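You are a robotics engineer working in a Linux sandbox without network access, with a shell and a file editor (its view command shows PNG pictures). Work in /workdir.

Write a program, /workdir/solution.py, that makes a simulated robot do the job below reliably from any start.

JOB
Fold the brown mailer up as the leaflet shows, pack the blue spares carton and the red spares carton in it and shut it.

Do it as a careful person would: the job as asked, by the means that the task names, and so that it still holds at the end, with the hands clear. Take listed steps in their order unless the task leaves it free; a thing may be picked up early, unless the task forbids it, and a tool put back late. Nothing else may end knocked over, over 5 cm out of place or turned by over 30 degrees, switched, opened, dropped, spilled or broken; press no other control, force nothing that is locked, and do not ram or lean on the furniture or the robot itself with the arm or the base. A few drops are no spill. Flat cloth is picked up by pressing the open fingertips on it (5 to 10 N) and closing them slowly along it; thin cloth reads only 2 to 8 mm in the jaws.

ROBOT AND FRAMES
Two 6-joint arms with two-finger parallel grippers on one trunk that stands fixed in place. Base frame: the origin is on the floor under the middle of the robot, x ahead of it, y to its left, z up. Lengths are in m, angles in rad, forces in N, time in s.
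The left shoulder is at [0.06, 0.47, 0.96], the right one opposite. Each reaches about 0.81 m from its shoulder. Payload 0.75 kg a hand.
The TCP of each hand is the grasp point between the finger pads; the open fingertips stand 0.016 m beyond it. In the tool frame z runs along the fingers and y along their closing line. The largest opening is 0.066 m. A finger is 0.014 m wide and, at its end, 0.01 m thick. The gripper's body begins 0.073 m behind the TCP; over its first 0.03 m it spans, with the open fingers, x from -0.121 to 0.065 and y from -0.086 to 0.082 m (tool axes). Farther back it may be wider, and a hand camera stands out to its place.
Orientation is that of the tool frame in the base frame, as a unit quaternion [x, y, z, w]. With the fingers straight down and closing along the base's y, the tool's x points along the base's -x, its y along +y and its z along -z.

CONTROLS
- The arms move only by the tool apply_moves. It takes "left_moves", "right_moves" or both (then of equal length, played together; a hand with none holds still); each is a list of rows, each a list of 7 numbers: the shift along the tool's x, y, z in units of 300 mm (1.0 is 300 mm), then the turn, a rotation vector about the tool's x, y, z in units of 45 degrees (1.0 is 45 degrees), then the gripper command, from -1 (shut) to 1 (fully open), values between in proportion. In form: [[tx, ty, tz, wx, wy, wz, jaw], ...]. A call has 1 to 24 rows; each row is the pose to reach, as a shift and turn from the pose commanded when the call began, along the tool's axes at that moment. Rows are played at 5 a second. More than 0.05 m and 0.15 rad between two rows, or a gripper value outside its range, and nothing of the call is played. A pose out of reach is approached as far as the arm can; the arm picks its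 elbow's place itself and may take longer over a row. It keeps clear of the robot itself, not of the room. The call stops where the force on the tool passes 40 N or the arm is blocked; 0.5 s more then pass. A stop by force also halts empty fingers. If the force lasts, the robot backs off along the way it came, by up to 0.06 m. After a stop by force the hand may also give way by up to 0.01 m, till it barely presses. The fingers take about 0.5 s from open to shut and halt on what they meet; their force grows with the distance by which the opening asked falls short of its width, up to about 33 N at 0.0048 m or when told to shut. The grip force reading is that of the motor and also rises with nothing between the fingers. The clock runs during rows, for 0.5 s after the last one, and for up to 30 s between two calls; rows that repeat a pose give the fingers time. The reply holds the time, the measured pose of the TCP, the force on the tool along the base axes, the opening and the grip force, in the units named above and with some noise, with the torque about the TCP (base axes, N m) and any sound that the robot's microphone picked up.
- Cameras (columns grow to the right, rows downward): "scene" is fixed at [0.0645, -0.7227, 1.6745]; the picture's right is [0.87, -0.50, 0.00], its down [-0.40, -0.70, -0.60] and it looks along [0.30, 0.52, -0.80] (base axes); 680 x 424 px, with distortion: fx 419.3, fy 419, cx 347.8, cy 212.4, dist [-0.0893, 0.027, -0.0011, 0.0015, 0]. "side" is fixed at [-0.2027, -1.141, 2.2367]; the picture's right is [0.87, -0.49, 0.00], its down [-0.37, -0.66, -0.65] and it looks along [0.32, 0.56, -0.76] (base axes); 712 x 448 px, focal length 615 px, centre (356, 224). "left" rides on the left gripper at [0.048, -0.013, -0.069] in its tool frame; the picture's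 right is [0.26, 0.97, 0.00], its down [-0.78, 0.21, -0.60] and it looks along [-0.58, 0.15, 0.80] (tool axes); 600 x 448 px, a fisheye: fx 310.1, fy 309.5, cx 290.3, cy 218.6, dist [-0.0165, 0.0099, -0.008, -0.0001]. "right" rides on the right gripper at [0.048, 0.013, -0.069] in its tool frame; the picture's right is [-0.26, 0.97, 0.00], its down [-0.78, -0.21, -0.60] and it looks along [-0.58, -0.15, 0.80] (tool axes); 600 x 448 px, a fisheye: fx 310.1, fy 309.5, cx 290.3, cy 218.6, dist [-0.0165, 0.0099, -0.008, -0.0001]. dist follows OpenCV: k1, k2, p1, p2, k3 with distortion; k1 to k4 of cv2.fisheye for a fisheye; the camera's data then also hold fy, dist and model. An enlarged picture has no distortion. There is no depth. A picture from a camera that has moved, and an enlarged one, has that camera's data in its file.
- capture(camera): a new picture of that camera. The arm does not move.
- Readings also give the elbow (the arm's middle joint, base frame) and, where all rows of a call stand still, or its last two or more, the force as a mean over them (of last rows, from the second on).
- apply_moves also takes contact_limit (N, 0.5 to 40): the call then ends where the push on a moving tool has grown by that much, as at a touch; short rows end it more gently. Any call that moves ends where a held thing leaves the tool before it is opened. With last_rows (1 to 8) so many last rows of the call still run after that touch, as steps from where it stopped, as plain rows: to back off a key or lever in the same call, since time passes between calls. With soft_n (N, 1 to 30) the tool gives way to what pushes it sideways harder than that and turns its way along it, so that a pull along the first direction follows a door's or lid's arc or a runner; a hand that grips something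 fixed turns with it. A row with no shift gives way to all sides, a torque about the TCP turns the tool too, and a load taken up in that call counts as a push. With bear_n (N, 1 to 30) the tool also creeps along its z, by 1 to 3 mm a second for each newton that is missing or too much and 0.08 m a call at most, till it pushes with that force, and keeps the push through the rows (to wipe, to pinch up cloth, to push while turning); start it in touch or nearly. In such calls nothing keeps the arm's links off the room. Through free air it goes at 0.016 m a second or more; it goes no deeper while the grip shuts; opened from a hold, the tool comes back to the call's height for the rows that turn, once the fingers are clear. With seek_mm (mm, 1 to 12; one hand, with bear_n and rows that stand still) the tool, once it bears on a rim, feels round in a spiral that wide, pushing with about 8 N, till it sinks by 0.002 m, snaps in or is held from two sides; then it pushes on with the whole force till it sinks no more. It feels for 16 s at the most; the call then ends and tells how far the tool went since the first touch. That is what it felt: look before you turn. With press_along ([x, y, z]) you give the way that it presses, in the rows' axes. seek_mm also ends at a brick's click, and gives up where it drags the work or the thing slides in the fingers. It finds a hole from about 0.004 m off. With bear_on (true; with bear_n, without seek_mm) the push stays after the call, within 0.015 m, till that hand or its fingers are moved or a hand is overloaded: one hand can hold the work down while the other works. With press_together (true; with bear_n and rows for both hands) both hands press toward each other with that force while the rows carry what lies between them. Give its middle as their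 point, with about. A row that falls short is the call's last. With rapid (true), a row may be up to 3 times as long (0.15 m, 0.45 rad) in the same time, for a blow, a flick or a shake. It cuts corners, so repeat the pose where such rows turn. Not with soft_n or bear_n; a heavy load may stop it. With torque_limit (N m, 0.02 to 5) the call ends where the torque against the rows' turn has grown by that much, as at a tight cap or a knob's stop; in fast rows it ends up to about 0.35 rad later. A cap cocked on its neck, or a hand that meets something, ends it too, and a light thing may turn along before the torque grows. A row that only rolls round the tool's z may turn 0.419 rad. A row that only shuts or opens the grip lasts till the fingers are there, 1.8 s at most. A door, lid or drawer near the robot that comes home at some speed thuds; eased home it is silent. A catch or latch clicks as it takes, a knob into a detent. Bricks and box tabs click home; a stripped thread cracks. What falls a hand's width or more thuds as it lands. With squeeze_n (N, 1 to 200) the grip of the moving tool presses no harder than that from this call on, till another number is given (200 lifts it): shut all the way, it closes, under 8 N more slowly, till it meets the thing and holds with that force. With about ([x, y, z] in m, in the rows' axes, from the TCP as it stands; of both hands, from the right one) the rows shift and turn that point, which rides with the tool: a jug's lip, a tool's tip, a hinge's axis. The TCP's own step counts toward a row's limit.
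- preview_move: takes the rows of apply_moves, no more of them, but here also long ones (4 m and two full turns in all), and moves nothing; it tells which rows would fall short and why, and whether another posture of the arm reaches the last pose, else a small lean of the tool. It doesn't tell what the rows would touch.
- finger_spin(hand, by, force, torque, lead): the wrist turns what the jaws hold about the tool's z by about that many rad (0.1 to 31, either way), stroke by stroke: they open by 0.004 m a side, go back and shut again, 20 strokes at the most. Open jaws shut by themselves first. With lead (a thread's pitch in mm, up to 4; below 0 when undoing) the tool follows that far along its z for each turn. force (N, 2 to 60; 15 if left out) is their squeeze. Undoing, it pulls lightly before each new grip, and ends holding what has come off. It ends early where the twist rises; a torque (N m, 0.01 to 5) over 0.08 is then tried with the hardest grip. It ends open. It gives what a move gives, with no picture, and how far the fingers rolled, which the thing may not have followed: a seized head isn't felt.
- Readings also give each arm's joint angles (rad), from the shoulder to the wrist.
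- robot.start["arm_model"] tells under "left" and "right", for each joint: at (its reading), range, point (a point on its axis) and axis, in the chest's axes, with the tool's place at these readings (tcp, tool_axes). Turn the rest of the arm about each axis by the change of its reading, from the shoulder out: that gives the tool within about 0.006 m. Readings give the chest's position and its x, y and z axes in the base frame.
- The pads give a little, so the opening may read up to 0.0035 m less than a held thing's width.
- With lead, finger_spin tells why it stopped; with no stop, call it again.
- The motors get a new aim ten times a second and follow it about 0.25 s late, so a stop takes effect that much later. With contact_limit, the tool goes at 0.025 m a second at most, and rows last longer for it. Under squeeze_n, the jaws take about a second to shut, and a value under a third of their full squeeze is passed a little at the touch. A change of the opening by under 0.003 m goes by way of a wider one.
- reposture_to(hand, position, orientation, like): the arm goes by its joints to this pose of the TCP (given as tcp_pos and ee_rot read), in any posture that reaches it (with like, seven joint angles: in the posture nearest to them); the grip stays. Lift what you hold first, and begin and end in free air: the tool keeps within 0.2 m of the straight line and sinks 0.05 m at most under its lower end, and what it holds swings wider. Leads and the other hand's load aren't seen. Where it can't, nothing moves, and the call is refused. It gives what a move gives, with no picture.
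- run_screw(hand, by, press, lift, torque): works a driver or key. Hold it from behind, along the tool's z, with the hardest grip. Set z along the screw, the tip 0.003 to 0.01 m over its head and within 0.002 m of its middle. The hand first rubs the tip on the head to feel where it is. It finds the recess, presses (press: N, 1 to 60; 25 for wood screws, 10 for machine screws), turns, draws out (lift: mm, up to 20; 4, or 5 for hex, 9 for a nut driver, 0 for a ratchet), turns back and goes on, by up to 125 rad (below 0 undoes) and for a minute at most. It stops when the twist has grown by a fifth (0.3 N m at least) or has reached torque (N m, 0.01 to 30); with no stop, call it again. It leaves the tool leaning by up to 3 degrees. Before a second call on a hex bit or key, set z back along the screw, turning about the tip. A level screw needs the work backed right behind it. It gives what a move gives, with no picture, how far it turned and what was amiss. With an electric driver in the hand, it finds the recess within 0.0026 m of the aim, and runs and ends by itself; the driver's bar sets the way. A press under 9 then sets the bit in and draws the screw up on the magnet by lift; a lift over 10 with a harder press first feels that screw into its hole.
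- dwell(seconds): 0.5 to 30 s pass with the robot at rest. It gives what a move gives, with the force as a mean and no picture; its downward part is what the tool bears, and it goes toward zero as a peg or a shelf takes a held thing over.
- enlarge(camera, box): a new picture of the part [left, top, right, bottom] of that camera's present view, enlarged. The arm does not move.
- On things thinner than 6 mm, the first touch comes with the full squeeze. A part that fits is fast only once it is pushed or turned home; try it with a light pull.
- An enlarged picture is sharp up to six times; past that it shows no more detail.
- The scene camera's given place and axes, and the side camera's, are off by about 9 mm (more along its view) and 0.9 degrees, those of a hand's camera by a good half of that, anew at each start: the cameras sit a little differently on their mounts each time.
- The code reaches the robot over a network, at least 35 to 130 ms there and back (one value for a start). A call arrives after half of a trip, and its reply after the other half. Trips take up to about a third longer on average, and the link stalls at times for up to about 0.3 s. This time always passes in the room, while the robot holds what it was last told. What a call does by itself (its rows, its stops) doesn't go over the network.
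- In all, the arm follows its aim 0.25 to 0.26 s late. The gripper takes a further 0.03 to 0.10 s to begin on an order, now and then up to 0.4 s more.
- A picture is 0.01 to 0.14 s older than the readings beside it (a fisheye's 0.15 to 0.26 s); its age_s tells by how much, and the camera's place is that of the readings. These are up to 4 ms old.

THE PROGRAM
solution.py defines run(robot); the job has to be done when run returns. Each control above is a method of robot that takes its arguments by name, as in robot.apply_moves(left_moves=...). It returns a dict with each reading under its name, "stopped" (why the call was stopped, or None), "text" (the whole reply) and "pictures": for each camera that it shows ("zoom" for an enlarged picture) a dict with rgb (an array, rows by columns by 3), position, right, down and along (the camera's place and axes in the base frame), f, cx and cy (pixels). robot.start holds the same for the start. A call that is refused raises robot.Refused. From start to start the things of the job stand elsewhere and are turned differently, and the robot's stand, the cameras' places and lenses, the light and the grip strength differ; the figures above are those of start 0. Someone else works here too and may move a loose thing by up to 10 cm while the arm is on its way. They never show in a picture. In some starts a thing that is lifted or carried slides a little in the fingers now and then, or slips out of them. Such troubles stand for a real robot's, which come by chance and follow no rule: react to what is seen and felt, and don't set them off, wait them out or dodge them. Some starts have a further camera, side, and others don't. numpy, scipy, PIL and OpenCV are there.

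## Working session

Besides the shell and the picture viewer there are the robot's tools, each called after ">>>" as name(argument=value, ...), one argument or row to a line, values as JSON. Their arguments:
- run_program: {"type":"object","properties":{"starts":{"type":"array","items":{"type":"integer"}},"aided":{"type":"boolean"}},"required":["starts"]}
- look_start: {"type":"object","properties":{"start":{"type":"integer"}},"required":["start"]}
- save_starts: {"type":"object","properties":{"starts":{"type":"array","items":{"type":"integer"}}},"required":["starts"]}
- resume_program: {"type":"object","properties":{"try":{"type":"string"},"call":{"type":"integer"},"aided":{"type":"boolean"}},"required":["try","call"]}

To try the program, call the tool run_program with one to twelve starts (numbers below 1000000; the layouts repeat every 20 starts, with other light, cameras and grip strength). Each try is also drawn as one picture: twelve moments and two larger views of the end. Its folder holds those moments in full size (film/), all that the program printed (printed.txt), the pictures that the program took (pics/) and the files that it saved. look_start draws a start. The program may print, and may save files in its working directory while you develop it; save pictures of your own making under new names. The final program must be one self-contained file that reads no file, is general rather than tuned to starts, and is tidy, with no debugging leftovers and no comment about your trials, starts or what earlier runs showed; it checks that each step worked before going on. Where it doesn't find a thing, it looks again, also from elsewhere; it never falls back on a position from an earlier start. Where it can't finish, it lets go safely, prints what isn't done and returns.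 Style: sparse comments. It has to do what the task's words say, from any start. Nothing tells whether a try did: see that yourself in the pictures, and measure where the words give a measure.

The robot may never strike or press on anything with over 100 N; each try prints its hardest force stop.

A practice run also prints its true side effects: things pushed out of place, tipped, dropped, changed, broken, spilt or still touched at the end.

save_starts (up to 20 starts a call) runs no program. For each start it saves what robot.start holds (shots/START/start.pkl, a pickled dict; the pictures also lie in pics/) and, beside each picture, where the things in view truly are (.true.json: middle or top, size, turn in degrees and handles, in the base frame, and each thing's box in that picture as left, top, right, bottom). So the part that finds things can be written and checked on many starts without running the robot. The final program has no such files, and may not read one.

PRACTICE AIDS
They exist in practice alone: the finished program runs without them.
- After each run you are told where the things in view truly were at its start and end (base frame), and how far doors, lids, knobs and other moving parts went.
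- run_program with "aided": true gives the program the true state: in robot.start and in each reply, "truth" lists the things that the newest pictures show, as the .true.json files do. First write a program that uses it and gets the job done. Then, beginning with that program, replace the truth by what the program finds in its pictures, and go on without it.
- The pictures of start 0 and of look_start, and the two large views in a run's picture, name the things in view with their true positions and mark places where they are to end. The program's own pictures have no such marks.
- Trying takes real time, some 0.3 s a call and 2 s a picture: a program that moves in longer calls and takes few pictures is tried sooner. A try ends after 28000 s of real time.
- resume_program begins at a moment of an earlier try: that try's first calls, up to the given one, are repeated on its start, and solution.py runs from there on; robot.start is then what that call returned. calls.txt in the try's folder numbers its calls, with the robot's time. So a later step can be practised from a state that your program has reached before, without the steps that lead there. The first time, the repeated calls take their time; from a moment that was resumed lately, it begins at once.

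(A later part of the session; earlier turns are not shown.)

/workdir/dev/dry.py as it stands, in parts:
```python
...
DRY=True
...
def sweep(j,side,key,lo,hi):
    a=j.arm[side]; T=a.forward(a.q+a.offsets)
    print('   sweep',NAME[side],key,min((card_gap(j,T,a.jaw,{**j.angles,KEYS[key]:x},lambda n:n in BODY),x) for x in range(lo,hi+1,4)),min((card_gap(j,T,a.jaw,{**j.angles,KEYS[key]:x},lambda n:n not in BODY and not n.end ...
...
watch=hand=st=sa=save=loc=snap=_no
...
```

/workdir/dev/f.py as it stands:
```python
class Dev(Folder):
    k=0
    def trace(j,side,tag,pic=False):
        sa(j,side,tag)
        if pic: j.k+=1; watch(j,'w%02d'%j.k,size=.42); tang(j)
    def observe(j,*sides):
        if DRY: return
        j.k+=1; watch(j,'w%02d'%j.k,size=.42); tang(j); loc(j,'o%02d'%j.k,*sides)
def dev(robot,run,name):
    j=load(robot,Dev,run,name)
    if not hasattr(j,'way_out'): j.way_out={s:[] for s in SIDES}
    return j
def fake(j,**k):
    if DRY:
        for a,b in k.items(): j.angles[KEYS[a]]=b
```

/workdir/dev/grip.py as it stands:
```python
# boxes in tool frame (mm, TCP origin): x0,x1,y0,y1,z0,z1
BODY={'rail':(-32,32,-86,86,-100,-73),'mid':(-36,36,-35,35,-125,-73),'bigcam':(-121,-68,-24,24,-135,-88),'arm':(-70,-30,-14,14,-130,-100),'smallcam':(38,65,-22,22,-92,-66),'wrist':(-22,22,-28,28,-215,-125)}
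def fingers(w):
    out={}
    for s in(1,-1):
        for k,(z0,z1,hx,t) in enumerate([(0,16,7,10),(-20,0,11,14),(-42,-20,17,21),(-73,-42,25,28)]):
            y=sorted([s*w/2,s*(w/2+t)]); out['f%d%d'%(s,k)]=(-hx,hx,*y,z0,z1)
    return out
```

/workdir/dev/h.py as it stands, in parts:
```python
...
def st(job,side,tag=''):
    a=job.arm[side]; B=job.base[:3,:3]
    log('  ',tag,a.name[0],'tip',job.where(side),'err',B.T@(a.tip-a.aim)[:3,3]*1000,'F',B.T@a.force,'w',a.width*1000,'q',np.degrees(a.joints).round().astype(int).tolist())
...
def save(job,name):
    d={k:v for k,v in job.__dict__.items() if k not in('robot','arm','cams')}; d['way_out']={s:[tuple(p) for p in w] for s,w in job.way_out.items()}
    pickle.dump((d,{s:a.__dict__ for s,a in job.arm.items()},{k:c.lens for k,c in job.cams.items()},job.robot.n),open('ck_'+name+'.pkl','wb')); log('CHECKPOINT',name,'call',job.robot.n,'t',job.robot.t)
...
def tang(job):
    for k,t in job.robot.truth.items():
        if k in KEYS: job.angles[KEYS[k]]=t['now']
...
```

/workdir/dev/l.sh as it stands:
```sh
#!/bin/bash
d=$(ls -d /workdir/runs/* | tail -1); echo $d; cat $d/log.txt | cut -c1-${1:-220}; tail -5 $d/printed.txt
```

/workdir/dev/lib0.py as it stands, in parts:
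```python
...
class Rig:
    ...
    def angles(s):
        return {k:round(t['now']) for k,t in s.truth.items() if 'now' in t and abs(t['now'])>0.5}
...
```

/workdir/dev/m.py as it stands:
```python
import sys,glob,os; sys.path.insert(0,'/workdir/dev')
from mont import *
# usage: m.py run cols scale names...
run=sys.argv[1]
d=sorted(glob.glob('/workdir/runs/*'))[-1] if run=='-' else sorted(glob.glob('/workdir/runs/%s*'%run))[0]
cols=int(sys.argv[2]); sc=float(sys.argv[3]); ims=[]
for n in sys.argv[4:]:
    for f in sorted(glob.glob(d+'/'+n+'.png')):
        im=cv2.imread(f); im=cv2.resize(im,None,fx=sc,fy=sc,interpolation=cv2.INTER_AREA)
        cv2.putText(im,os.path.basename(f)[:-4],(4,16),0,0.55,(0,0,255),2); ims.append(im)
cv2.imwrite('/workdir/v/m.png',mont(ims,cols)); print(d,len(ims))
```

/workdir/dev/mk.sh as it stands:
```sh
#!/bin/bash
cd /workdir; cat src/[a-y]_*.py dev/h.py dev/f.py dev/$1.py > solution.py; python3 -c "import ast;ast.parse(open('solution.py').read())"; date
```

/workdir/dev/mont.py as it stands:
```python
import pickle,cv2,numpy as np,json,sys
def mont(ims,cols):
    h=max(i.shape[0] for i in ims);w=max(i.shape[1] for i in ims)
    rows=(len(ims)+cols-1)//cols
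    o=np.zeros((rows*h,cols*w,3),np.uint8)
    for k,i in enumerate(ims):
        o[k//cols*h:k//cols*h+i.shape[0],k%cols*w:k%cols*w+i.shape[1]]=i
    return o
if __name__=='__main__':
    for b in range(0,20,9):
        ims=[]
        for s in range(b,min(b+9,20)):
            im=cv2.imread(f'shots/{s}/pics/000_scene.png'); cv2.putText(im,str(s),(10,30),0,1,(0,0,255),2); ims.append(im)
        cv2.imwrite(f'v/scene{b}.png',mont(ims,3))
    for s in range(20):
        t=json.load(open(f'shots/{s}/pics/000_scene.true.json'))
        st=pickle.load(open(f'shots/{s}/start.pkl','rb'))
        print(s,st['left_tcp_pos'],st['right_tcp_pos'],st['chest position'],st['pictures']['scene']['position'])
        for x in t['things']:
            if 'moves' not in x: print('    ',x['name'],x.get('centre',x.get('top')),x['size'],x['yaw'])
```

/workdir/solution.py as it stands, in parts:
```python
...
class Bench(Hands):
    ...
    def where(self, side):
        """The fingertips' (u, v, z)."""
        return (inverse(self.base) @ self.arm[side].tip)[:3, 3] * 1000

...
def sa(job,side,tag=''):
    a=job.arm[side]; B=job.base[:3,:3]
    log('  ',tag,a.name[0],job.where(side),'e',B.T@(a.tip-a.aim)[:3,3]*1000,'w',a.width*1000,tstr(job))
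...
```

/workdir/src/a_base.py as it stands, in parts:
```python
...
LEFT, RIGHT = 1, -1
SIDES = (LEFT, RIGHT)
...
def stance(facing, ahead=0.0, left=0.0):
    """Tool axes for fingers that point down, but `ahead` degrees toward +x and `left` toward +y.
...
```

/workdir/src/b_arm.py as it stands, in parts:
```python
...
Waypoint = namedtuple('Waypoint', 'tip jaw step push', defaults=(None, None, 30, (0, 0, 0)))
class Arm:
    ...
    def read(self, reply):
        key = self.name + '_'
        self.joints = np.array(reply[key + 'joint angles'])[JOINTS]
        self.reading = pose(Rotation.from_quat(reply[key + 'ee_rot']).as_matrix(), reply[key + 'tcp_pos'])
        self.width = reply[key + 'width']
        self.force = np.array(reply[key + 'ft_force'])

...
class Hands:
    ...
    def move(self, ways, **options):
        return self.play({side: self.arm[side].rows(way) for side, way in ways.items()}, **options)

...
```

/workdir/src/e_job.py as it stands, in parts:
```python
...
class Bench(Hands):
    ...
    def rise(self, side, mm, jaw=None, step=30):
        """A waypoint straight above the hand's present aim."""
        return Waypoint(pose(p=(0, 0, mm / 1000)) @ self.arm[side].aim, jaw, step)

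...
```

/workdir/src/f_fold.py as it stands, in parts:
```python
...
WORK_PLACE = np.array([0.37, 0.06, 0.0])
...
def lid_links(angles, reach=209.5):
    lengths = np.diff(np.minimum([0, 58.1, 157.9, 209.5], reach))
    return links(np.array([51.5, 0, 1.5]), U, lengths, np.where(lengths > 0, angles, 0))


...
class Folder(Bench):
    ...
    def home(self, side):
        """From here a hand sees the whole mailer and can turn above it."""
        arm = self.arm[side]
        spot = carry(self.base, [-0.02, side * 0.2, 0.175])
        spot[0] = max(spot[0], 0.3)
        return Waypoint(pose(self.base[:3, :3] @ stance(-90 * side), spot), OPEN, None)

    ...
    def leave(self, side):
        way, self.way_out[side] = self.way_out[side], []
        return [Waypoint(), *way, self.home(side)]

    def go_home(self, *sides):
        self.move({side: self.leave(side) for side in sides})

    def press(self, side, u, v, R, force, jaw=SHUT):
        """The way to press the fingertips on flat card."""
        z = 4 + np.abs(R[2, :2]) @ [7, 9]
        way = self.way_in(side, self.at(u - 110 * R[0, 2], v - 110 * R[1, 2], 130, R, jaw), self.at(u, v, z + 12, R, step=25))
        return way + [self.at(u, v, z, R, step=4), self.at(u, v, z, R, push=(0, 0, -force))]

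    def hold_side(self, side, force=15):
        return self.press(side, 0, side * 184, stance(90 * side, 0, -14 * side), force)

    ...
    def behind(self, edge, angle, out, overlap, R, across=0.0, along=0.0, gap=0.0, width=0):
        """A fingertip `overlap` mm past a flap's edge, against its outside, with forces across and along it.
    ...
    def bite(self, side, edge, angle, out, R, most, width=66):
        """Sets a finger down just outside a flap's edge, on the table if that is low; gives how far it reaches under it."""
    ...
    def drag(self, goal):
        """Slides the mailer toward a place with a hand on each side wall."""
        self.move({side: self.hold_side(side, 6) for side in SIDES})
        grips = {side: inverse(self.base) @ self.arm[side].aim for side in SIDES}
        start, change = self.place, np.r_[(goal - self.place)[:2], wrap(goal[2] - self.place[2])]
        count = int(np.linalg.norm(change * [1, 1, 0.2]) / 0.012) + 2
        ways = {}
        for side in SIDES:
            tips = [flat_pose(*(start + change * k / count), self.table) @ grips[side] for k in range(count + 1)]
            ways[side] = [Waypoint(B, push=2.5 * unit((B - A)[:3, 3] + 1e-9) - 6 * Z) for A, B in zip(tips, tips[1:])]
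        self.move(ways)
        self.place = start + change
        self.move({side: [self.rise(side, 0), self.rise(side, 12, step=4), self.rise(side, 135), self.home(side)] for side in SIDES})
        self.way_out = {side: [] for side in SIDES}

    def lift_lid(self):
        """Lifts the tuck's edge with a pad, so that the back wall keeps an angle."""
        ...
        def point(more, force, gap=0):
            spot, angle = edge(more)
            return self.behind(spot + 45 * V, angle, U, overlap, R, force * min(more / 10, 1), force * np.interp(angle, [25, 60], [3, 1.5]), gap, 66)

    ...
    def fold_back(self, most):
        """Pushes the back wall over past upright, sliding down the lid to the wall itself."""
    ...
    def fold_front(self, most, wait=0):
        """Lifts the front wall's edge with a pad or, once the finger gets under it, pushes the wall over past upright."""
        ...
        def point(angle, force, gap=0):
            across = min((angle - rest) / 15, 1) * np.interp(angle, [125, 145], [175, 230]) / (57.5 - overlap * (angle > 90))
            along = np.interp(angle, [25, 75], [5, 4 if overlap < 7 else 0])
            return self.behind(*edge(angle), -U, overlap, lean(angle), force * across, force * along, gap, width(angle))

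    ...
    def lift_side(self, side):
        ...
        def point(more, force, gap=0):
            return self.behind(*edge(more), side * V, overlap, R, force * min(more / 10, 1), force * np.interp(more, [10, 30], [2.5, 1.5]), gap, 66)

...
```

>>> resume_program(
  try="036_start19",
  call=49,
  aided=true,
)

```text
start 19: the program ran to its end; ended at 316 s after 89 calls; force stops 0; side effects: mailer right inner is still touched; picture: runs/037_start19/film.png
truly, at the start (base frame, m): brown mailer middle [0.351, 0.015, 0.741], turned -65.0 degrees; blue spares carton middle [0.625, -0.107, 0.748], turned 157.0 degrees; brown mailer inside top [0.354, 0.017, 0.743], turned -65.0 degrees; red spares carton middle [0.524, -0.144, 0.748], turned -38.0 degrees; brown mailer right inner wall middle [0.429, -0.154, 0.741], turned to -0.0 degrees (shut 90.0, open 0.0); brown mailer right wall top middle [0.416, -0.126, 0.741], turned to -0.0 degrees (shut 90.0, open 0.0); brown mailer right outer wall middle [0.402, -0.096, 0.741], turned to -0.0 degrees (shut 90.0, open 0.0); brown mailer right front ear middle [0.326, -0.12, 0.741], turned to -0.0 degrees (shut 90.0, open 0.0); fifth rib middle [0.459, -0.373, 0.762], turned 0.0 degrees; third rib middle [0.491, -0.369, 0.762], turned 0.0 degrees; brown mailer left outer wall middle [0.3, 0.126, 0.741], turned to -0.0 degrees (shut 90.0, open 0.0); brown mailer right back ear middle [0.47, -0.054, 0.741], turned to 0.0 degrees (shut 90.0, open 0.0); brown mailer left wall top middle [0.286, 0.156, 0.741], turned to -0.0 degrees (shut 90.0, open 0.0); brown mailer left back ear middle [0.376, 0.15, 0.741], turned to 0.0 degrees (shut 90.0, open 0.0); brown mailer left inner wall middle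 [0.273, 0.184, 0.741], turned to -0.0 degrees (shut 90.0, open 0.0); seventh rib middle [0.523, -0.377, 0.762], turned 0.0 degrees
truly, at the end (base frame, m): brown mailer middle [0.358, 0.126, 0.741], turned -67.0 degrees; blue spares carton middle [0.625, -0.107, 0.748], turned 157.0 degrees; brown mailer inside top [0.361, 0.127, 0.743], turned -67.0 degrees; red spares carton middle [0.524, -0.144, 0.748], turned -38.0 degrees; brown mailer right inner wall middle [0.431, -0.046, 0.741], turned to 0.2 degrees (shut 90.0, open 0.0); brown mailer right wall top middle [0.418, -0.017, 0.741], turned to -0.1 degrees (shut 90.0, open 0.0); brown mailer right outer wall middle [0.406, 0.013, 0.741], turned to -0.0 degrees (shut 90.0, open 0.0); brown mailer right front ear middle [0.348, 0.0, 0.769], turned to -15.8 degrees (shut 90.0, open 0.0); brown mailer right back ear middle [0.475, 0.053, 0.742], turned to 0.1 degrees (shut 90.0, open 0.0); brown mailer right lid wing middle [0.545, 0.094, 0.742], turned to 0.0 degrees (shut 90.0, open 0.0); brown mailer left inner wall middle [0.285, 0.297, 0.742], turned to -0.0 degrees (shut 90.0, open 0.0); brown mailer left front ear middle [0.26, 0.205, 0.769], turned to -15.8 degrees (shut 90.0, open 0.0); brown mailer left wall top middle [0.297, 0.268, 0.742], turned to -0.0 degrees (shut 90.0, open 0.0); brown mailer front wall middle [0.31, 0.105, 0.77], turned to 88.3 degrees (shut 90.0, open 0.0); brown mailer left outer wall middle [0.31, 0.239, 0.742], turned to 0.2 degrees (shut 90.0, open 0.0); brown mailer back wall middle [0.432, 0.157, 0.742], turned to 0.1 degrees (shut 90.0, open 0.0)
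truly, parts that move: brown mailer right inner wall turns from 90 (shut) to 0 (open) degrees: -0 at the start, -0 to 0.2 on the way, 0.2 at the end; brown mailer right wall top turns from 90 (shut) to 0 (open) degrees: -0 at the start, -0.2 to -0 on the way, -0.1 at the end; brown mailer right outer wall turns from 90 (shut) to 0 (open) degrees: -0 at the start, -0 to 0.3 on the way, -0 at the end; brown mailer right front ear turns from 90 (shut) to 0 (open) degrees: -0 at the start, -32.1 to 0.1 on the way, -15.8 at the end; brown mailer left outer wall turns from 90 (shut) to 0 (open) degrees: -0 at the start, -0 to 0.9 on the way, 0.2 at the end; brown mailer right back ear turns from 90 (shut) to 0 (open) degrees: 0 at the start, 0 to 0.1 on the way, 0.1 at the end; brown mailer left wall top turns from 90 (shut) to 0 (open) degrees: -0 at the start, -0 to -0 on the way, -0 at the end; brown mailer left back ear turns from 90 (shut) to 0 (open) degrees: 0 at the start, 0 to 0.1 on the way, 0.1 at the end
```

```bash
cd /workdir; dev/l.sh | grep -v '^## w'; python3 dev/m.py - 5 0.4 'w*'
```

```text
/workdir/runs/037_start19
   touch l [229.0, 45.9, 4.4] e [0.8, 0.7, 1.0] w 66.0   | box err -4 4 1.0 tilt 0
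   stroke l [106.8, 43.1, 187.8] e [-4.4, -2.1, -0.5] w 65.7   | box err -4 4 1.0 tilt 0
## o04 57 moved [-3.8, 4.3, 0.3] [(233, 247)]   | box err -0 -1 0.7 tilt 0
   touch l [231.1, 45.6, 4.2] e [2.9, 0.5, 0.8] w 66.2   | box err -0 -1 0.7 tilt 0
   stroke l [105.9, 42.8, 186.8] e [-5.6, -2.3, -1.8] w 65.7   | box err -0 -1 0.7 tilt 0
## o06 65 moved [0.4, 0.0, -0.1] [(232, 245)]   | box err -1 -1 0.7 tilt 0
   touch l [230.9, 46.7, 4.8] e [2.7, 1.6, 1.4] w 66.3   | box err -1 -1 0.7 tilt 0
   stroke l [106.2, 45.1, 187.4] e [-5.4, -0.0, -1.4] w 65.8   | box err -1 -1 0.7 tilt 0
## o08 73 moved [-2.5, 0.7, -0.1] [(230, 242)]   | box err 2 -1 0.8 tilt 0
CHECKPOINT lift call 74 t 143.2
## o09 78 moved [5.6, -3.1, 0.2] [(228, 240)]   | box err -4 2 0.6 tilt 0
CHECKPOINT held call 78 t 152.5
   touch r [-75.1, -56.1, 3.2] e [1.1, -4.0, -0.2] w 65.7   | box err -3 2 0.6 tilt 0
   stroke r [-41.7, -69.2, 51.1] e [15.9, -17.1, -3.0] w 44.2   | box err -3 2 0.6 tilt 0
## o11 88 moved [-0.0, -1.3, 0.4] [(227, 238)]   | box err -3 3 0.2 tilt 0
   touch r [-74.9, -54.6, 3.4] e [1.2, -2.4, 0.0] w 65.5   | box err -3 3 0.2 tilt 0
   stroke r [-57.4, -57.7, 47.9] e [0.1, -5.6, -5.2] w 45.3 F=56  | box err -1 3 1.2 tilt 0
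## o13 98 moved [2.2, 0.4, 1.4] [(210, 230)] F=25  | box err -3 3 -0.2 tilt 0
   touch r [-68.5, -68.5, 11.9] e [1.7, -1.9, -1.1] w 65.3 F=25  | box err -3 3 -0.2 tilt 0
   stroke r [-2.2, -69.2, 31.0] e [1.5, -8.7, -0.2] w 27.3 F=144 lFE=-21 rFE=-21  | box err -2 3 0.8 tilt 0
## o15 109 moved [0.5, 0.3, 0.4] [(180, 222)] F=76 lFE=-7 rFE=-7  | box err -3 2 0.4 tilt 0
CHECKPOINT front0 call 109 t 228.9
   touch r [-49.6, -67.6, 43.9] e [-1.8, -0.9, -0.7] w 35.0 F=76 lFE=-7 rFE=-7  | box err -3 2 0.4 tilt 0
   stroke r [-2.9, -70.2, 30.4] e [0.9, -9.7, -0.8] w 26.4 F=146 lFE=-25 rFE=-25  | box err -3 2 0.4 tilt 0
## o17 119 moved [0.3, 0.2, -0.1] [(192, 235)] F=81 lFE=-9 rFE=-9  | box err -3 2 0.5 tilt 0
   touch r [-45.5, -66.8, 44.5] e [-0.8, -0.1, -1.2] w 32.8 F=81 lFE=-9 rFE=-9  | box err -3 2 0.5 tilt 0
   stroke r [0.6, -70.0, 30.0] e [4.3, -9.5, -1.2] w 27.3 F=148 lFE=-32 rFE=-32  | box err -2 3 0.5 tilt 0
## o19 134 moved [-0.2, 0.2, 0.6] [(160, 180)] F=88 lFE=-16 rFE=-16  | box err -2 3 -0.1 tilt 0
## o20 138 moved [0.3, 2.1, -1.0] [(287, 344)] F=88 lFE=-16 rFE=-16  | box err -2 1 0.9 tilt 0
CHECKPOINT front call 138 t 315.7
/workdir/runs/037_start19 18
```

View /workdir/v/m.png

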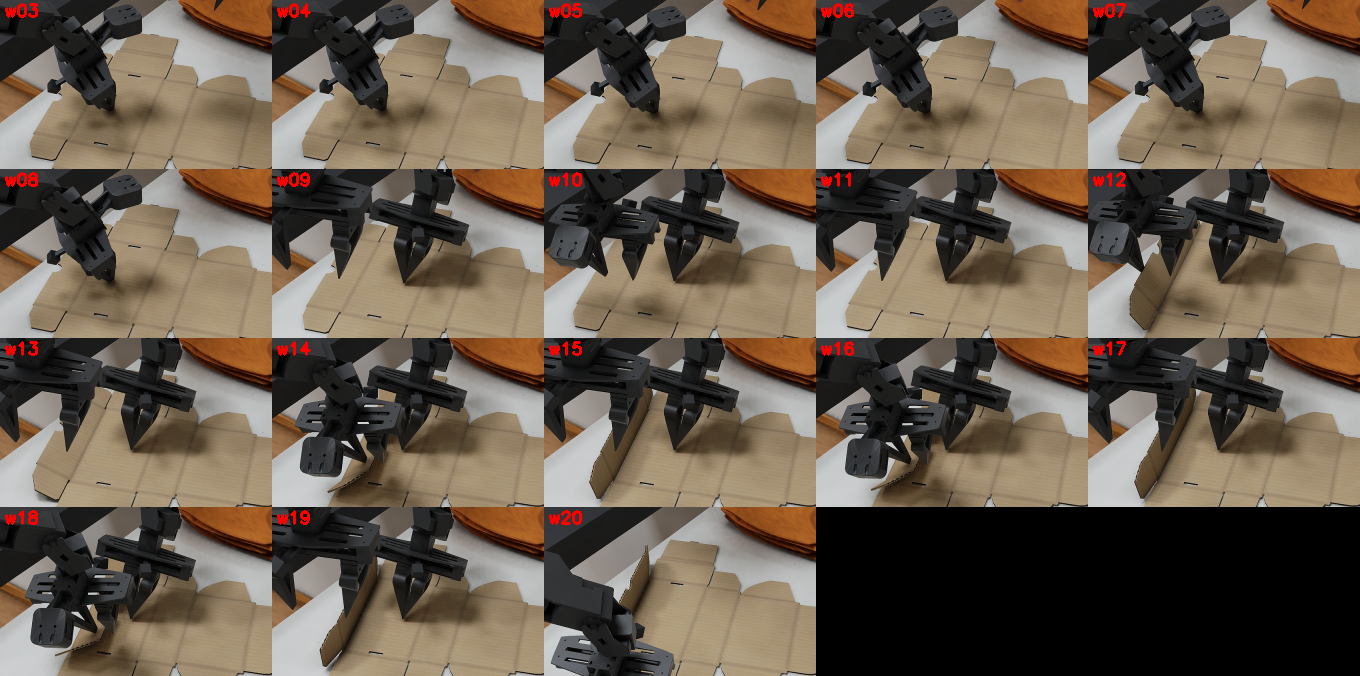

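```bash
cd /workdir
cat > dev/x3.py <<'E'
def run(robot):
    j=dev(robot,'036','hold0')
    def F(j,tag,z=0):
        if DRY: return 0
        j.k+=1; watch(j,'w%02d'%j.k,(245,45,8+z),.13); tang(j); st(j,LEFT,tag)
    for al,tilt in ((3,4),(6,4),(6,6)):
        R=stance(-90,-tilt,-3)
        edge = lambda more: lid_links(np.array([more, np.interp(more, [0, 12, 30], [0, 14, 24]), min(more / 3, 5)]))
        ov=j.bite(LEFT,edge(0)[0]+45*V,0,U,R,20); F(j,'down')
        def point(more,force,gap=0):
            spot,angle=edge(more)
            return j.behind(spot+45*V,angle,U,ov,R,force*min(more/10,1),force*np.interp(angle,[25,60],[al,1.5]),gap,66)
        p=point(0,1); d=j.arm[LEFT].push; t=p._replace(push=p.push+d)
        j.move({LEFT:[p._replace(step=3,push=d),t,t]}); F(j,'touch')
        j.move({LEFT:[p,point(.5,1)]}); F(j,'.5')
        j.move({LEFT:[point(1,1),point(2,1)]}); F(j,'2')
        j.move({LEFT:[point(m,1) for m in (4,6,8)]}); F(j,'8',30)
        j.move({LEFT:[point(m,0) for m in (6,4,2)]+[point(2,0,15),j.rise(LEFT,30)]})
E
dev/mk.sh x3; python3 dev/dry.py | cut -c1-170 | tail -2
```

```text
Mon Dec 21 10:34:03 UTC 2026
 3 hh85 | l ->[221,45,60] q3>58 q4 6..6 q5>73 q6 -54..-53 body(108,smallcam,tuck) fing(26,f10,tuck) z108 x0.56
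 9 hh86 | l ->[221,45,90] q3>53 q4 6..6 q5>72 q6 -55..-52 body(94,smallcam,tuck) fing(12,f10,tuck) z94 x0.52
```

>>> resume_program(
  try="036_start19",
  call=49,
  aided=true,
)

```text
start 19: the program ran to its end; ended at 120 s after 33 calls; force stops 0; side effects: mailer is still touched; picture: runs/038_start19/film.png
truly, at the start (base frame, m): brown mailer middle [0.351, 0.015, 0.741], turned -65.0 degrees; blue spares carton middle [0.625, -0.107, 0.748], turned 157.0 degrees; brown mailer inside top [0.354, 0.017, 0.743], turned -65.0 degrees; red spares carton middle [0.524, -0.144, 0.748], turned -38.0 degrees; brown mailer right inner wall middle [0.429, -0.154, 0.741], turned to -0.0 degrees (shut 90.0, open 0.0); brown mailer right wall top middle [0.416, -0.126, 0.741], turned to -0.0 degrees (shut 90.0, open 0.0); brown mailer right outer wall middle [0.402, -0.096, 0.741], turned to -0.0 degrees (shut 90.0, open 0.0); brown mailer right front ear middle [0.326, -0.12, 0.741], turned to -0.0 degrees (shut 90.0, open 0.0); fifth rib middle [0.459, -0.373, 0.762], turned 0.0 degrees; third rib middle [0.491, -0.369, 0.762], turned 0.0 degrees; brown mailer left outer wall middle [0.3, 0.126, 0.741], turned to -0.0 degrees (shut 90.0, open 0.0); brown mailer right back ear middle [0.47, -0.054, 0.741], turned to 0.0 degrees (shut 90.0, open 0.0); brown mailer left wall top middle [0.286, 0.156, 0.741], turned to -0.0 degrees (shut 90.0, open 0.0); brown mailer left back ear middle [0.376, 0.15, 0.741], turned to 0.0 degrees (shut 90.0, open 0.0); brown mailer left inner wall middle [0.273, 0.184, 0.741], turned to -0.0 degrees (shut 90.0, open 0.0); seventh rib middle [0.523, -0.377, 0.762], turned 0.0 degrees
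truly, at the end (base frame, m): brown mailer middle [0.353, 0.125, 0.741], turned -69.0 degrees; blue spares carton middle [0.625, -0.107, 0.748], turned 157.0 degrees; brown mailer inside top [0.357, 0.126, 0.743], turned -69.0 degrees; red spares carton middle [0.524, -0.144, 0.748], turned -38.0 degrees; brown mailer front wall middle [0.278, 0.097, 0.742], turned to 0.1 degrees (shut 90.0, open 0.0); brown mailer back wall middle [0.428, 0.154, 0.742], turned to 0.0 degrees (shut 90.0, open 0.0); brown mailer tuck flap middle [0.572, 0.208, 0.742], turned to 1.2 degrees (shut 90.0, open 0.0); brown mailer right outer wall middle [0.396, 0.011, 0.742], turned to 0.2 degrees (shut 90.0, open 0.0); brown mailer right front ear middle [0.319, -0.008, 0.742], turned to 0.0 degrees (shut 90.0, open 0.0); brown mailer lid middle [0.502, 0.182, 0.742], turned to -0.0 degrees (shut 90.0, open 0.0); brown mailer left outer wall middle [0.309, 0.24, 0.741], turned to 0.0 degrees (shut 90.0, open 0.0); brown mailer left lid wing middle [0.466, 0.278, 0.742], turned to 0.1 degrees (shut 90.0, open 0.0); brown mailer right back ear middle [0.467, 0.048, 0.742], turned to 0.0 degrees (shut 90.0, open 0.0); brown mailer left front ear middle [0.239, 0.202, 0.742], turned to 0.0 degrees (shut 90.0, open 0.0); brown mailer right wall top middle [0.408, -0.02, 0.742], turned to -0.1 degrees (shut 90.0, open 0.0); brown mailer left back ear middle [0.387, 0.258, 0.742], turned to 0.1 degrees (shut 90.0, open 0.0)
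truly, parts that move: brown mailer right inner wall turns from 90 (shut) to 0 (open) degrees: -0 at the start, -0 to 0.1 on the way, 0.1 at the end; brown mailer right wall top turns from 90 (shut) to 0 (open) degrees: -0 at the start, -0.1 to -0 on the way, -0.1 at the end; brown mailer right outer wall turns from 90 (shut) to 0 (open) degrees: -0 at the start, -0 to 0.2 on the way, 0.2 at the end; brown mailer right front ear turns from 90 (shut) to 0 (open) degrees: -0 at the start, -0 to -0 on the way, 0 at the end; brown mailer left outer wall turns from 90 (shut) to 0 (open) degrees: -0 at the start, -0 to -0 on the way, 0 at the end; brown mailer right back ear turns from 90 (shut) to 0 (open) degrees: 0 at the start, 0 to 0 on the way, 0 at the end; brown mailer left wall top turns from 90 (shut) to 0 (open) degrees: -0 at the start, -0 to -0 on the way, -0 at the end; brown mailer left back ear turns from 90 (shut) to 0 (open) degrees: 0 at the start, 0 to 0.1 on the way, 0.1 at the end
```

```bash
cd /workdir; dev/l.sh | grep -v '^## w'; python3 dev/m.py - 5 0.45 'w*'
```

```text
/workdir/runs/038_start19
   down l tip [235.4, 46.8, 4.6] err [0.3, 1.7, 1.3] F [-9.2, 7.5, 8.8] w 65.3 q [22, 56, 59, 5, 69, -54]
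   touch l tip [229.3, 45.8, 4.3] err [1.1, 0.6, 0.9] F [8.0, -2.7, -2.5] w 65.7 q [22, 54, 61, 5, 68, -53]
   .5 l tip [228.8, 45.7, 6.2] err [0.7, 0.6, -0.6] F [7.6, -1.3, -4.4] w 65.7 q [22, 54, 61, 5, 68, -53]
   2 l tip [228.4, 46.0, 16.8] err [0.6, 0.9, -0.6] F [7.6, -2.0, -5.0] w 65.7 q [22, 53, 61, 5, 69, -53]
   8 l tip [209.4, 36.8, 57.3] err [-11.1, -8.3, -1.6] F [10.5, -11.4, -3.3] w 65.8 q [24, 48, 62, 5, 73, -52]
   down l tip [236.9, 46.8, 4.4] err [1.7, 1.7, 1.1] F [3.4, -3.4, 10.1] w 65.0 q [22, 56, 59, 5, 69, -54]
   touch l tip [228.8, 46.6, 4.3] err [0.6, 1.4, 1.0] F [17.4, -6.5, -2.8] w 66.1 q [22, 54, 62, 5, 68, -53]
   .5 l tip [228.3, 46.6, 6.5] err [0.2, 1.5, -0.4] F [12.2, -1.9, -5.4] w 66.1 q [22, 54, 61, 5, 68, -53]
   2 l tip [227.8, 46.3, 17.9] err [0.1, 1.2, 0.5] F [14.5, -4.6, -5.1] w 66.1 q [22, 53, 61, 5, 69, -53]
   8 l tip [220.1, 46.7, 58.4] err [-0.3, 1.5, -0.5] F [16.2, -6.0, -2.8] w 66.1 q [23, 48, 63, 5, 72, -53]
   down l tip [238.3, 48.2, 5.9] err [3.0, 3.0, 1.0] F [-4.0, 4.6, 9.0] w 65.4 q [21, 57, 56, 6, 72, -55]
   touch l tip [228.7, 46.3, 5.8] err [0.4, 1.1, 0.9] F [15.2, -4.6, -2.9] w 66.0 q [22, 55, 59, 6, 71, -54]
   .5 l tip [228.5, 46.2, 8.0] err [0.2, 1.0, -0.4] F [13.3, -3.2, -5.5] w 66.0 q [22, 55, 58, 6, 71, -54]
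   2 l tip [228.4, 46.2, 18.4] err [0.4, 0.9, -0.6] F [15.4, -6.5, -4.6] w 66.0 q [22, 54, 59, 6, 72, -54]
   8 l tip [220.7, 46.1, 60.4] err [0.1, 0.8, 0.0] F [16.2, -6.2, -3.3] w 66.0 q [22, 49, 60, 6, 76, -53]
/workdir/runs/038_start19 15
```

View /workdir/v/m.png

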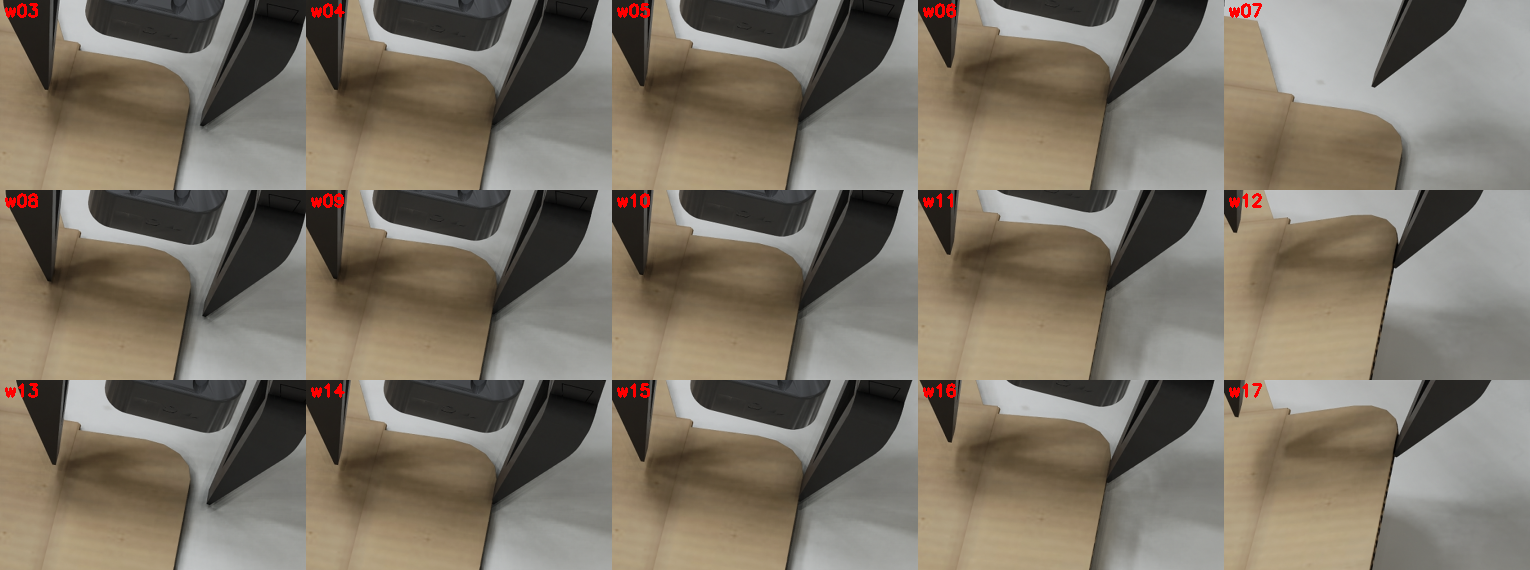

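```bash
cd /workdir; python3 - <<'E'
s=open('src/f_fold.py').read()
s=s.replace("force * np.interp(angle, [25, 60], [3, 1.5]), gap, 66)","force * np.interp(angle, [25, 60], [6, 2.5]), gap, 66)")
s=s.replace("along = np.interp(angle, [25, 75], [5, 4 if overlap < 7 else 0])","along = np.interp(angle, [25, 75], [7, 5] if overlap < 7 else [4, 0])")
s=s.replace("force * np.interp(more, [10, 30], [2.5, 1.5]), gap, 66)","force * np.interp(more, [10, 30], [6, 2.5]), gap, 66)")
s=s.replace("return [Waypoint(), *way, self.home(side)]","return [Waypoint(), *way, self.home(side), Waypoint(), Waypoint()]")
s=s.replace("self.rise(side, 135), self.home(side)] for side in SIDES})\n        self.way_out = {side: [] for side in SIDES}","self.rise(side, 135)] for side in SIDES})\n        self.way_out = {side: [] for side in SIDES}\n        self.go_home(*SIDES)")
open('src/f_fold.py','w').write(s)
E
cat > dev/x2.py <<'E'
def run(robot):
    j=dev(robot,'036','hold0')
    for k in range(3):
        j.lift_lid(); j.go_home(LEFT); fake(j,B=14,Lid=7); j.observe(LEFT)
        if j.angle('back')>9: break
    else: return
    j.go_home(RIGHT); save(j,'lift')
    j.move({LEFT:j.press(LEFT,30,-5,stance(90,-8,-22),28)}); j.observe(RIGHT); save(j,'held'); sweep(j,LEFT,'F',0,142)
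    for k in range(4):
        j.fold_front(146,8*(not DRY)); j.go_home(RIGHT); fake(j,F=(26,76)[k%2]); j.observe(RIGHT)
        if j.angle('front')>60: break
    else: return
    j.move({RIGHT:j.hold_side(RIGHT),LEFT:j.leave(LEFT)}); j.observe(LEFT); save(j,'front'); sweep(j,RIGHT,'B',0,142)
    j.fold_back(146); j.go_home(LEFT,RIGHT); j.angles['back']=70; j.observe(*SIDES); save(j,'back')
    j.drag(WORK_PLACE); j.observe(*SIDES); save(j,'work')
E
dev/mk.sh x2; python3 dev/dry.py | cut -c1-170 | tail -2
```

```text
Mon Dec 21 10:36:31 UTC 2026
10 hh281 | l ->[0,184,141] q3>113 q4 15..24 q5>32 q6 94..106 body(41,rail,l.wing) fing(1,f-10,l.inner) z78 x0.28 | r ->[0,-184,141] q3>96 q4 12..17 q5>34 q6 122..129 body
30 hh154 | l ->[-20,200,175] q3>109 q4 0..15 q5>54 q6 -58..106 body(90,bigcam,tuck) fing(63,f-10,l.wing) z212 x0.99 | r ->[-20,-200,175] q3>89 q4 0..12 q5>54 q6 -39..129 
```

>>> resume_program(
  try="036_start19",
  call=49,
  aided=true,
)

```text
start 19: the program ran to its end; ended at 142 s after 24 calls; force stops 0; side effects: mailer is still touched; picture: runs/039_start19/film.png
truly, at the start (base frame, m): brown mailer middle [0.351, 0.015, 0.741], turned -65.0 degrees; blue spares carton middle [0.625, -0.107, 0.748], turned 157.0 degrees; brown mailer inside top [0.354, 0.017, 0.743], turned -65.0 degrees; red spares carton middle [0.524, -0.144, 0.748], turned -38.0 degrees; brown mailer right inner wall middle [0.429, -0.154, 0.741], turned to -0.0 degrees (shut 90.0, open 0.0); brown mailer right wall top middle [0.416, -0.126, 0.741], turned to -0.0 degrees (shut 90.0, open 0.0); brown mailer right outer wall middle [0.402, -0.096, 0.741], turned to -0.0 degrees (shut 90.0, open 0.0); brown mailer right front ear middle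 [0.326, -0.12, 0.741], turned to -0.0 degrees (shut 90.0, open 0.0); fifth rib middle [0.459, -0.373, 0.762], turned 0.0 degrees; third rib middle [0.491, -0.369, 0.762], turned 0.0 degrees; brown mailer left outer wall middle [0.3, 0.126, 0.741], turned to -0.0 degrees (shut 90.0, open 0.0); brown mailer right back ear middle [0.47, -0.054, 0.741], turned to 0.0 degrees (shut 90.0, open 0.0); brown mailer left wall top middle [0.286, 0.156, 0.741], turned to -0.0 degrees (shut 90.0, open 0.0); brown mailer left back ear middle [0.376, 0.15, 0.741], turned to 0.0 degrees (shut 90.0, open 0.0); brown mailer left inner wall middle [0.273, 0.184, 0.741], turned to -0.0 degrees (shut 90.0, open 0.0); seventh rib middle [0.523, -0.377, 0.762], turned 0.0 degrees
truly, at the end (base frame, m): brown mailer middle [0.353, 0.125, 0.741], turned -69.0 degrees; blue spares carton middle [0.625, -0.107, 0.748], turned 157.0 degrees; brown mailer inside top [0.357, 0.127, 0.743], turned -69.0 degrees; red spares carton middle [0.524, -0.144, 0.748], turned -38.0 degrees; brown mailer front wall middle [0.278, 0.097, 0.742], turned to 0.1 degrees (shut 90.0, open 0.0); brown mailer back wall middle [0.428, 0.154, 0.742], turned to 0.8 degrees (shut 90.0, open 0.0); brown mailer right outer wall middle [0.397, 0.011, 0.742], turned to 0.2 degrees (shut 90.0, open 0.0); brown mailer right front ear middle [0.319, -0.008, 0.742], turned to 0.1 degrees (shut 90.0, open 0.0); brown mailer left outer wall middle [0.31, 0.24, 0.742], turned to 0.1 degrees (shut 90.0, open 0.0); brown mailer right back ear middle [0.467, 0.048, 0.742], turned to 0.0 degrees (shut 90.0, open 0.0); brown mailer left front ear middle [0.239, 0.202, 0.742], turned to 0.0 degrees (shut 90.0, open 0.0); brown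 mailer right wall top middle [0.408, -0.019, 0.742], turned to -0.1 degrees (shut 90.0, open 0.0); brown mailer left back ear middle [0.387, 0.258, 0.742], turned to 0.1 degrees (shut 90.0, open 0.0); brown mailer left wall top middle [0.298, 0.27, 0.742], turned to -0.0 degrees (shut 90.0, open 0.0); brown mailer lid middle [0.502, 0.182, 0.742], turned to -1.2 degrees (shut 90.0, open 0.0); brown mailer right inner wall middle [0.419, -0.049, 0.742], turned to 0.1 degrees (shut 90.0, open 0.0)
truly, parts that move: brown mailer right inner wall turns from 90 (shut) to 0 (open) degrees: -0 at the start, -0 to 0.1 on the way, 0.1 at the end; brown mailer right wall top turns from 90 (shut) to 0 (open) degrees: -0 at the start, -0.1 to -0 on the way, -0.1 at the end; brown mailer right outer wall turns from 90 (shut) to 0 (open) degrees: -0 at the start, -0 to 0.3 on the way, 0.2 at the end; brown mailer right front ear turns from 90 (shut) to 0 (open) degrees: -0 at the start, -0 to 0.1 on the way, 0.1 at the end; brown mailer left outer wall turns from 90 (shut) to 0 (open) degrees: -0 at the start, -0 to 0.1 on the way, 0.1 at the end; brown mailer right back ear turns from 90 (shut) to 0 (open) degrees: 0 at the start, 0 to 0 on the way, 0 at the end; brown mailer left wall top turns from 90 (shut) to 0 (open) degrees: -0 at the start, -0 to -0 on the way, -0 at the end; brown mailer left back ear turns from 90 (shut) to 0 (open) degrees: 0 at the start, 0 to 0.1 on the way, 0.1 at the end
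```

```bash
cd /workdir; dev/l.sh | grep -v '^## w'; python3 dev/m.py - 5 0.4 'w*'
```

```text
/workdir/runs/039_start19
   touch l [229.0, 46.3, 5.1] e [0.8, 1.2, 1.8] w 65.7   | box err -4 4 1.0 tilt 0
   stroke l [105.0, 42.3, 186.5] e [-6.2, -2.9, -1.8] w 65.6   | box err -4 4 1.0 tilt 0
## o04 57 moved [-0.2, 1.6, 0.3] [(232, 243)]   | box err -4 2 0.7 tilt 0
   touch l [228.6, 45.9, 4.4] e [0.4, 0.7, 1.1] w 66.2   | box err -4 2 0.7 tilt 0
   stroke l [105.3, 43.5, 185.8] e [-6.3, -1.7, -3.0] w 65.7   | box err -4 2 0.7 tilt 0
## o06 65 moved [0.4, 0.2, 0.0] [(235, 249)]   | box err -4 2 0.7 tilt 0
   touch l [228.4, 46.6, 4.4] e [0.3, 1.5, 1.1] w 65.9   | box err -4 2 0.7 tilt 0
   stroke l [105.4, 43.8, 185.7] e [-6.2, -1.4, -3.1] w 65.6   | box err -4 2 0.7 tilt 0
## o08 73 moved [-0.1, 0.2, 0.0] [(232, 242)]   | box err -4 2 0.6 tilt 0
/workdir/runs/039_start19 6
```

View /workdir/v/m.png

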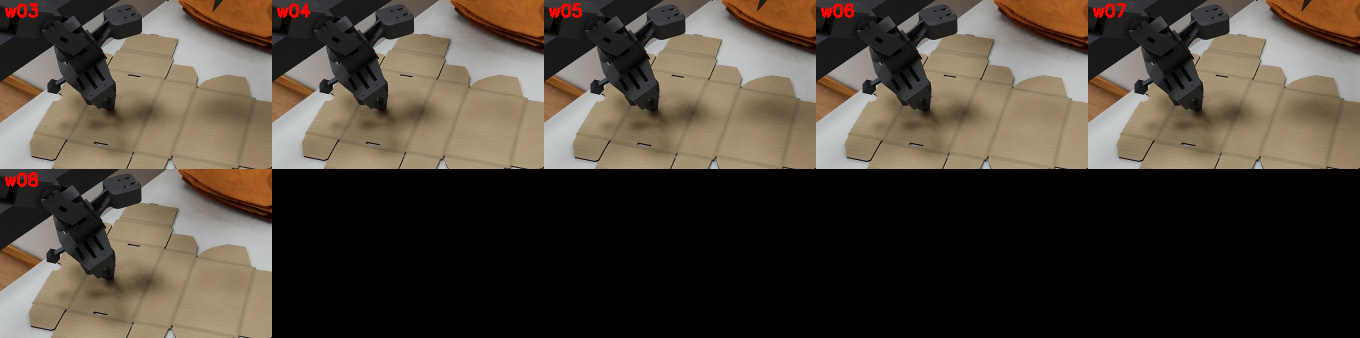

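```bash
cd /workdir; sed -n '/def lift_lid/,/def fold_back/p' runs/028*/solution.py; grep -v '^## w' runs/028*/log.txt | head -20 | cut -c1-160
cat > dev/x3.py <<'E'
def run(robot):
    j=dev(robot,'036','hold0')
    def F(j,tag,z=0):
        if DRY: return 0
        j.k+=1; w=j.where(LEFT); watch(j,'w%02d'%j.k,(w[0]-10,45,w[2]-10),.26); tang(j); sa(j,LEFT,tag)
    for al,tilt in ((6,4),):
        R=stance(-90,-tilt,-3)
        edge = lambda more: lid_links(np.array([more, np.interp(more, [0, 12, 30], [0, 14, 24]), min(more / 3, 5)]))
        ov=j.bite(LEFT,edge(0)[0]+45*V,0,U,R,20)
        def point(more,force,gap=0):
            spot,angle=edge(more)
            return j.behind(spot+45*V,angle,U,ov,R,force*min(more/10,1),force*np.interp(angle,[25,60],[al,2.5]),gap,66)
        p=point(0,1); d=j.arm[LEFT].push; t=p._replace(push=p.push+d)
        j.move({LEFT:[p._replace(step=3,push=d),t,t]})
        j.move({LEFT:[p,point(.5,1),point(2,1),point(4,1)]}); F(j,'4')
        for m in (6,8,10,12,15,18,21,24,27):
            j.move({LEFT:[point(m,1)]}); F(j,str(m))
E
dev/mk.sh x3; python3 dev/dry.py | cut -c1-170 | tail -1
```

```text
    def lift_lid(self):
        """Lifts the tuck's edge, so that the back wall keeps an angle."""
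        rest = self.angle('back', 'lid', 'tuck')
        edge, angle = lid_links(rest)
        overlap = self.bite(LEFT, edge + 45 * V, angle, U, stance(-90, 0, -3), 20)
        way = []
        for more in np.r_[0, 0.5, 2:12:2, 12:(32 if overlap < 4 else 62 - rest[0]):3]:
            sprung = min(more / 13, 1)
            edge, angle = lid_links(rest + [more, 13 * sprung, 4 * sprung])
            lean = np.interp(angle, [25, 65], [0, 15]) * (overlap > 4)
            along = np.interp(angle, [35, 70], [4.0 if overlap < 4 else 2.5, 0.8])
            way.append(self.behind(edge + 45 * V, angle, U, overlap, stance(-90, -lean, -3 - lean * 0.7), 1.0 * sprung + along * sind(8) * sprung, along))
        way[0] = way[0]._replace(step=3)
        back = [point._replace(push=np.array(point.push) * 0.3) for point in way[-3:len(way) // 3:-2]]
        self.move({LEFT: way})
        self.trace(LEFT, 'lift lid')
        self.move({LEFT: back + [Waypoint(pose(p=self.base[:3, 0] * 0.02) @ back[-1].tip, step=8)]})
        self.way_out[LEFT] = [self.rise(LEFT, 80)]

    def fold_back(self, most):
## o01 46 moved [1.0, -12.2, 0.2] [(300, 309), (308, 319)]   | box err -4 2 0.8 tilt 0
[356.0, 122.8, 20.2]
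## o02 49 moved [0.6, -0.3, 0.0] [(235, 244)]   | box err -5 3 0.8 tilt 0
   lift lid l [208.2, 35.6, 133.5] e [-11.6, -8.8, -2.8] w 0.0 Lid=5  | box err -5 3 0.8 tilt 0
## o03 55 moved [-2.0, 2.2, 0.1] [(226, 239)] Lid=5  | box err -3 0 0.7 tilt 0
   lift lid l [116.6, 41.9, 185.8] e [-2.6, -1.6, -1.2] w 0.0 B=56 Lid=24 T=4  | box err -3 0 0.7 tilt 0
## o04 62 moved [-0.2, 0.2, 0.1] [(206, 221)] B=23 Lid=10  | box err -2 0 0.7 tilt 0
CHECKPOINT lift call 63 t 125.4
## o05 67 moved [2.1, -1.7, -0.1] [(191, 210)] B=22 Lid=9  | box err -3 2 0.8 tilt 0
CHECKPOINT held call 67 t 134.6
   fold front r [-66.4, -65.2, 47.9] e [17.6, -19.3, -5.9] w 0.0 B=22 Lid=9  | box err -3 2 0.8 tilt 0
## o07 74 moved [-0.8, -0.3, 1.0] [(189, 211)] B=22 Lid=9  | box err -3 2 -0.2 tilt 0
   fold front r [-67.9, -64.2, 48.6] e [16.1, -18.2, -5.2] w 0.0 B=22 Lid=9  | box err -2 2 0.8 tilt 0
## o09 81 moved [2.9, -0.5, 0.0] [(187, 207)] B=22 Lid=9  | box err -4 3 0.8 tilt 0
CHECKPOINT front0 call 81 t 167.1
   fold front r [-68.3, -65.1, 48.5] e [15.7, -19.2, -5.3] w 0.0 B=22 Lid=9  | box err -3 2 0.8 tilt 0
## o11 88 moved [0.7, -0.2, 0.6] [(192, 210)] B=22 Lid=9  | box err -4 2 0.1 tilt 0
   fold front r [-67.3, -65.3, 52.4] e [16.7, -19.4, -1.4] w 0.1 B=22 Lid=9  | box err -3 2 1.1 tilt 0
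## o13 96 moved [-1.0, -0.1, 1.0] [(189, 212)] B=22 Lid=9  | box err -2 2 0.1 tilt 0
## o14 100 moved [2.1, 0.9, -0.7] [(281, 297)] B=22  | box err -4 1 0.9 tilt 0
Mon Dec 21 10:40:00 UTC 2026
 1 hh65 | l ->[167,45,148] q3>70 q4 4..4 q5>78 q6 -47..-47 body(222,smallcam,l.wing) fing(142,f10,tuck) z224 x0.99
```

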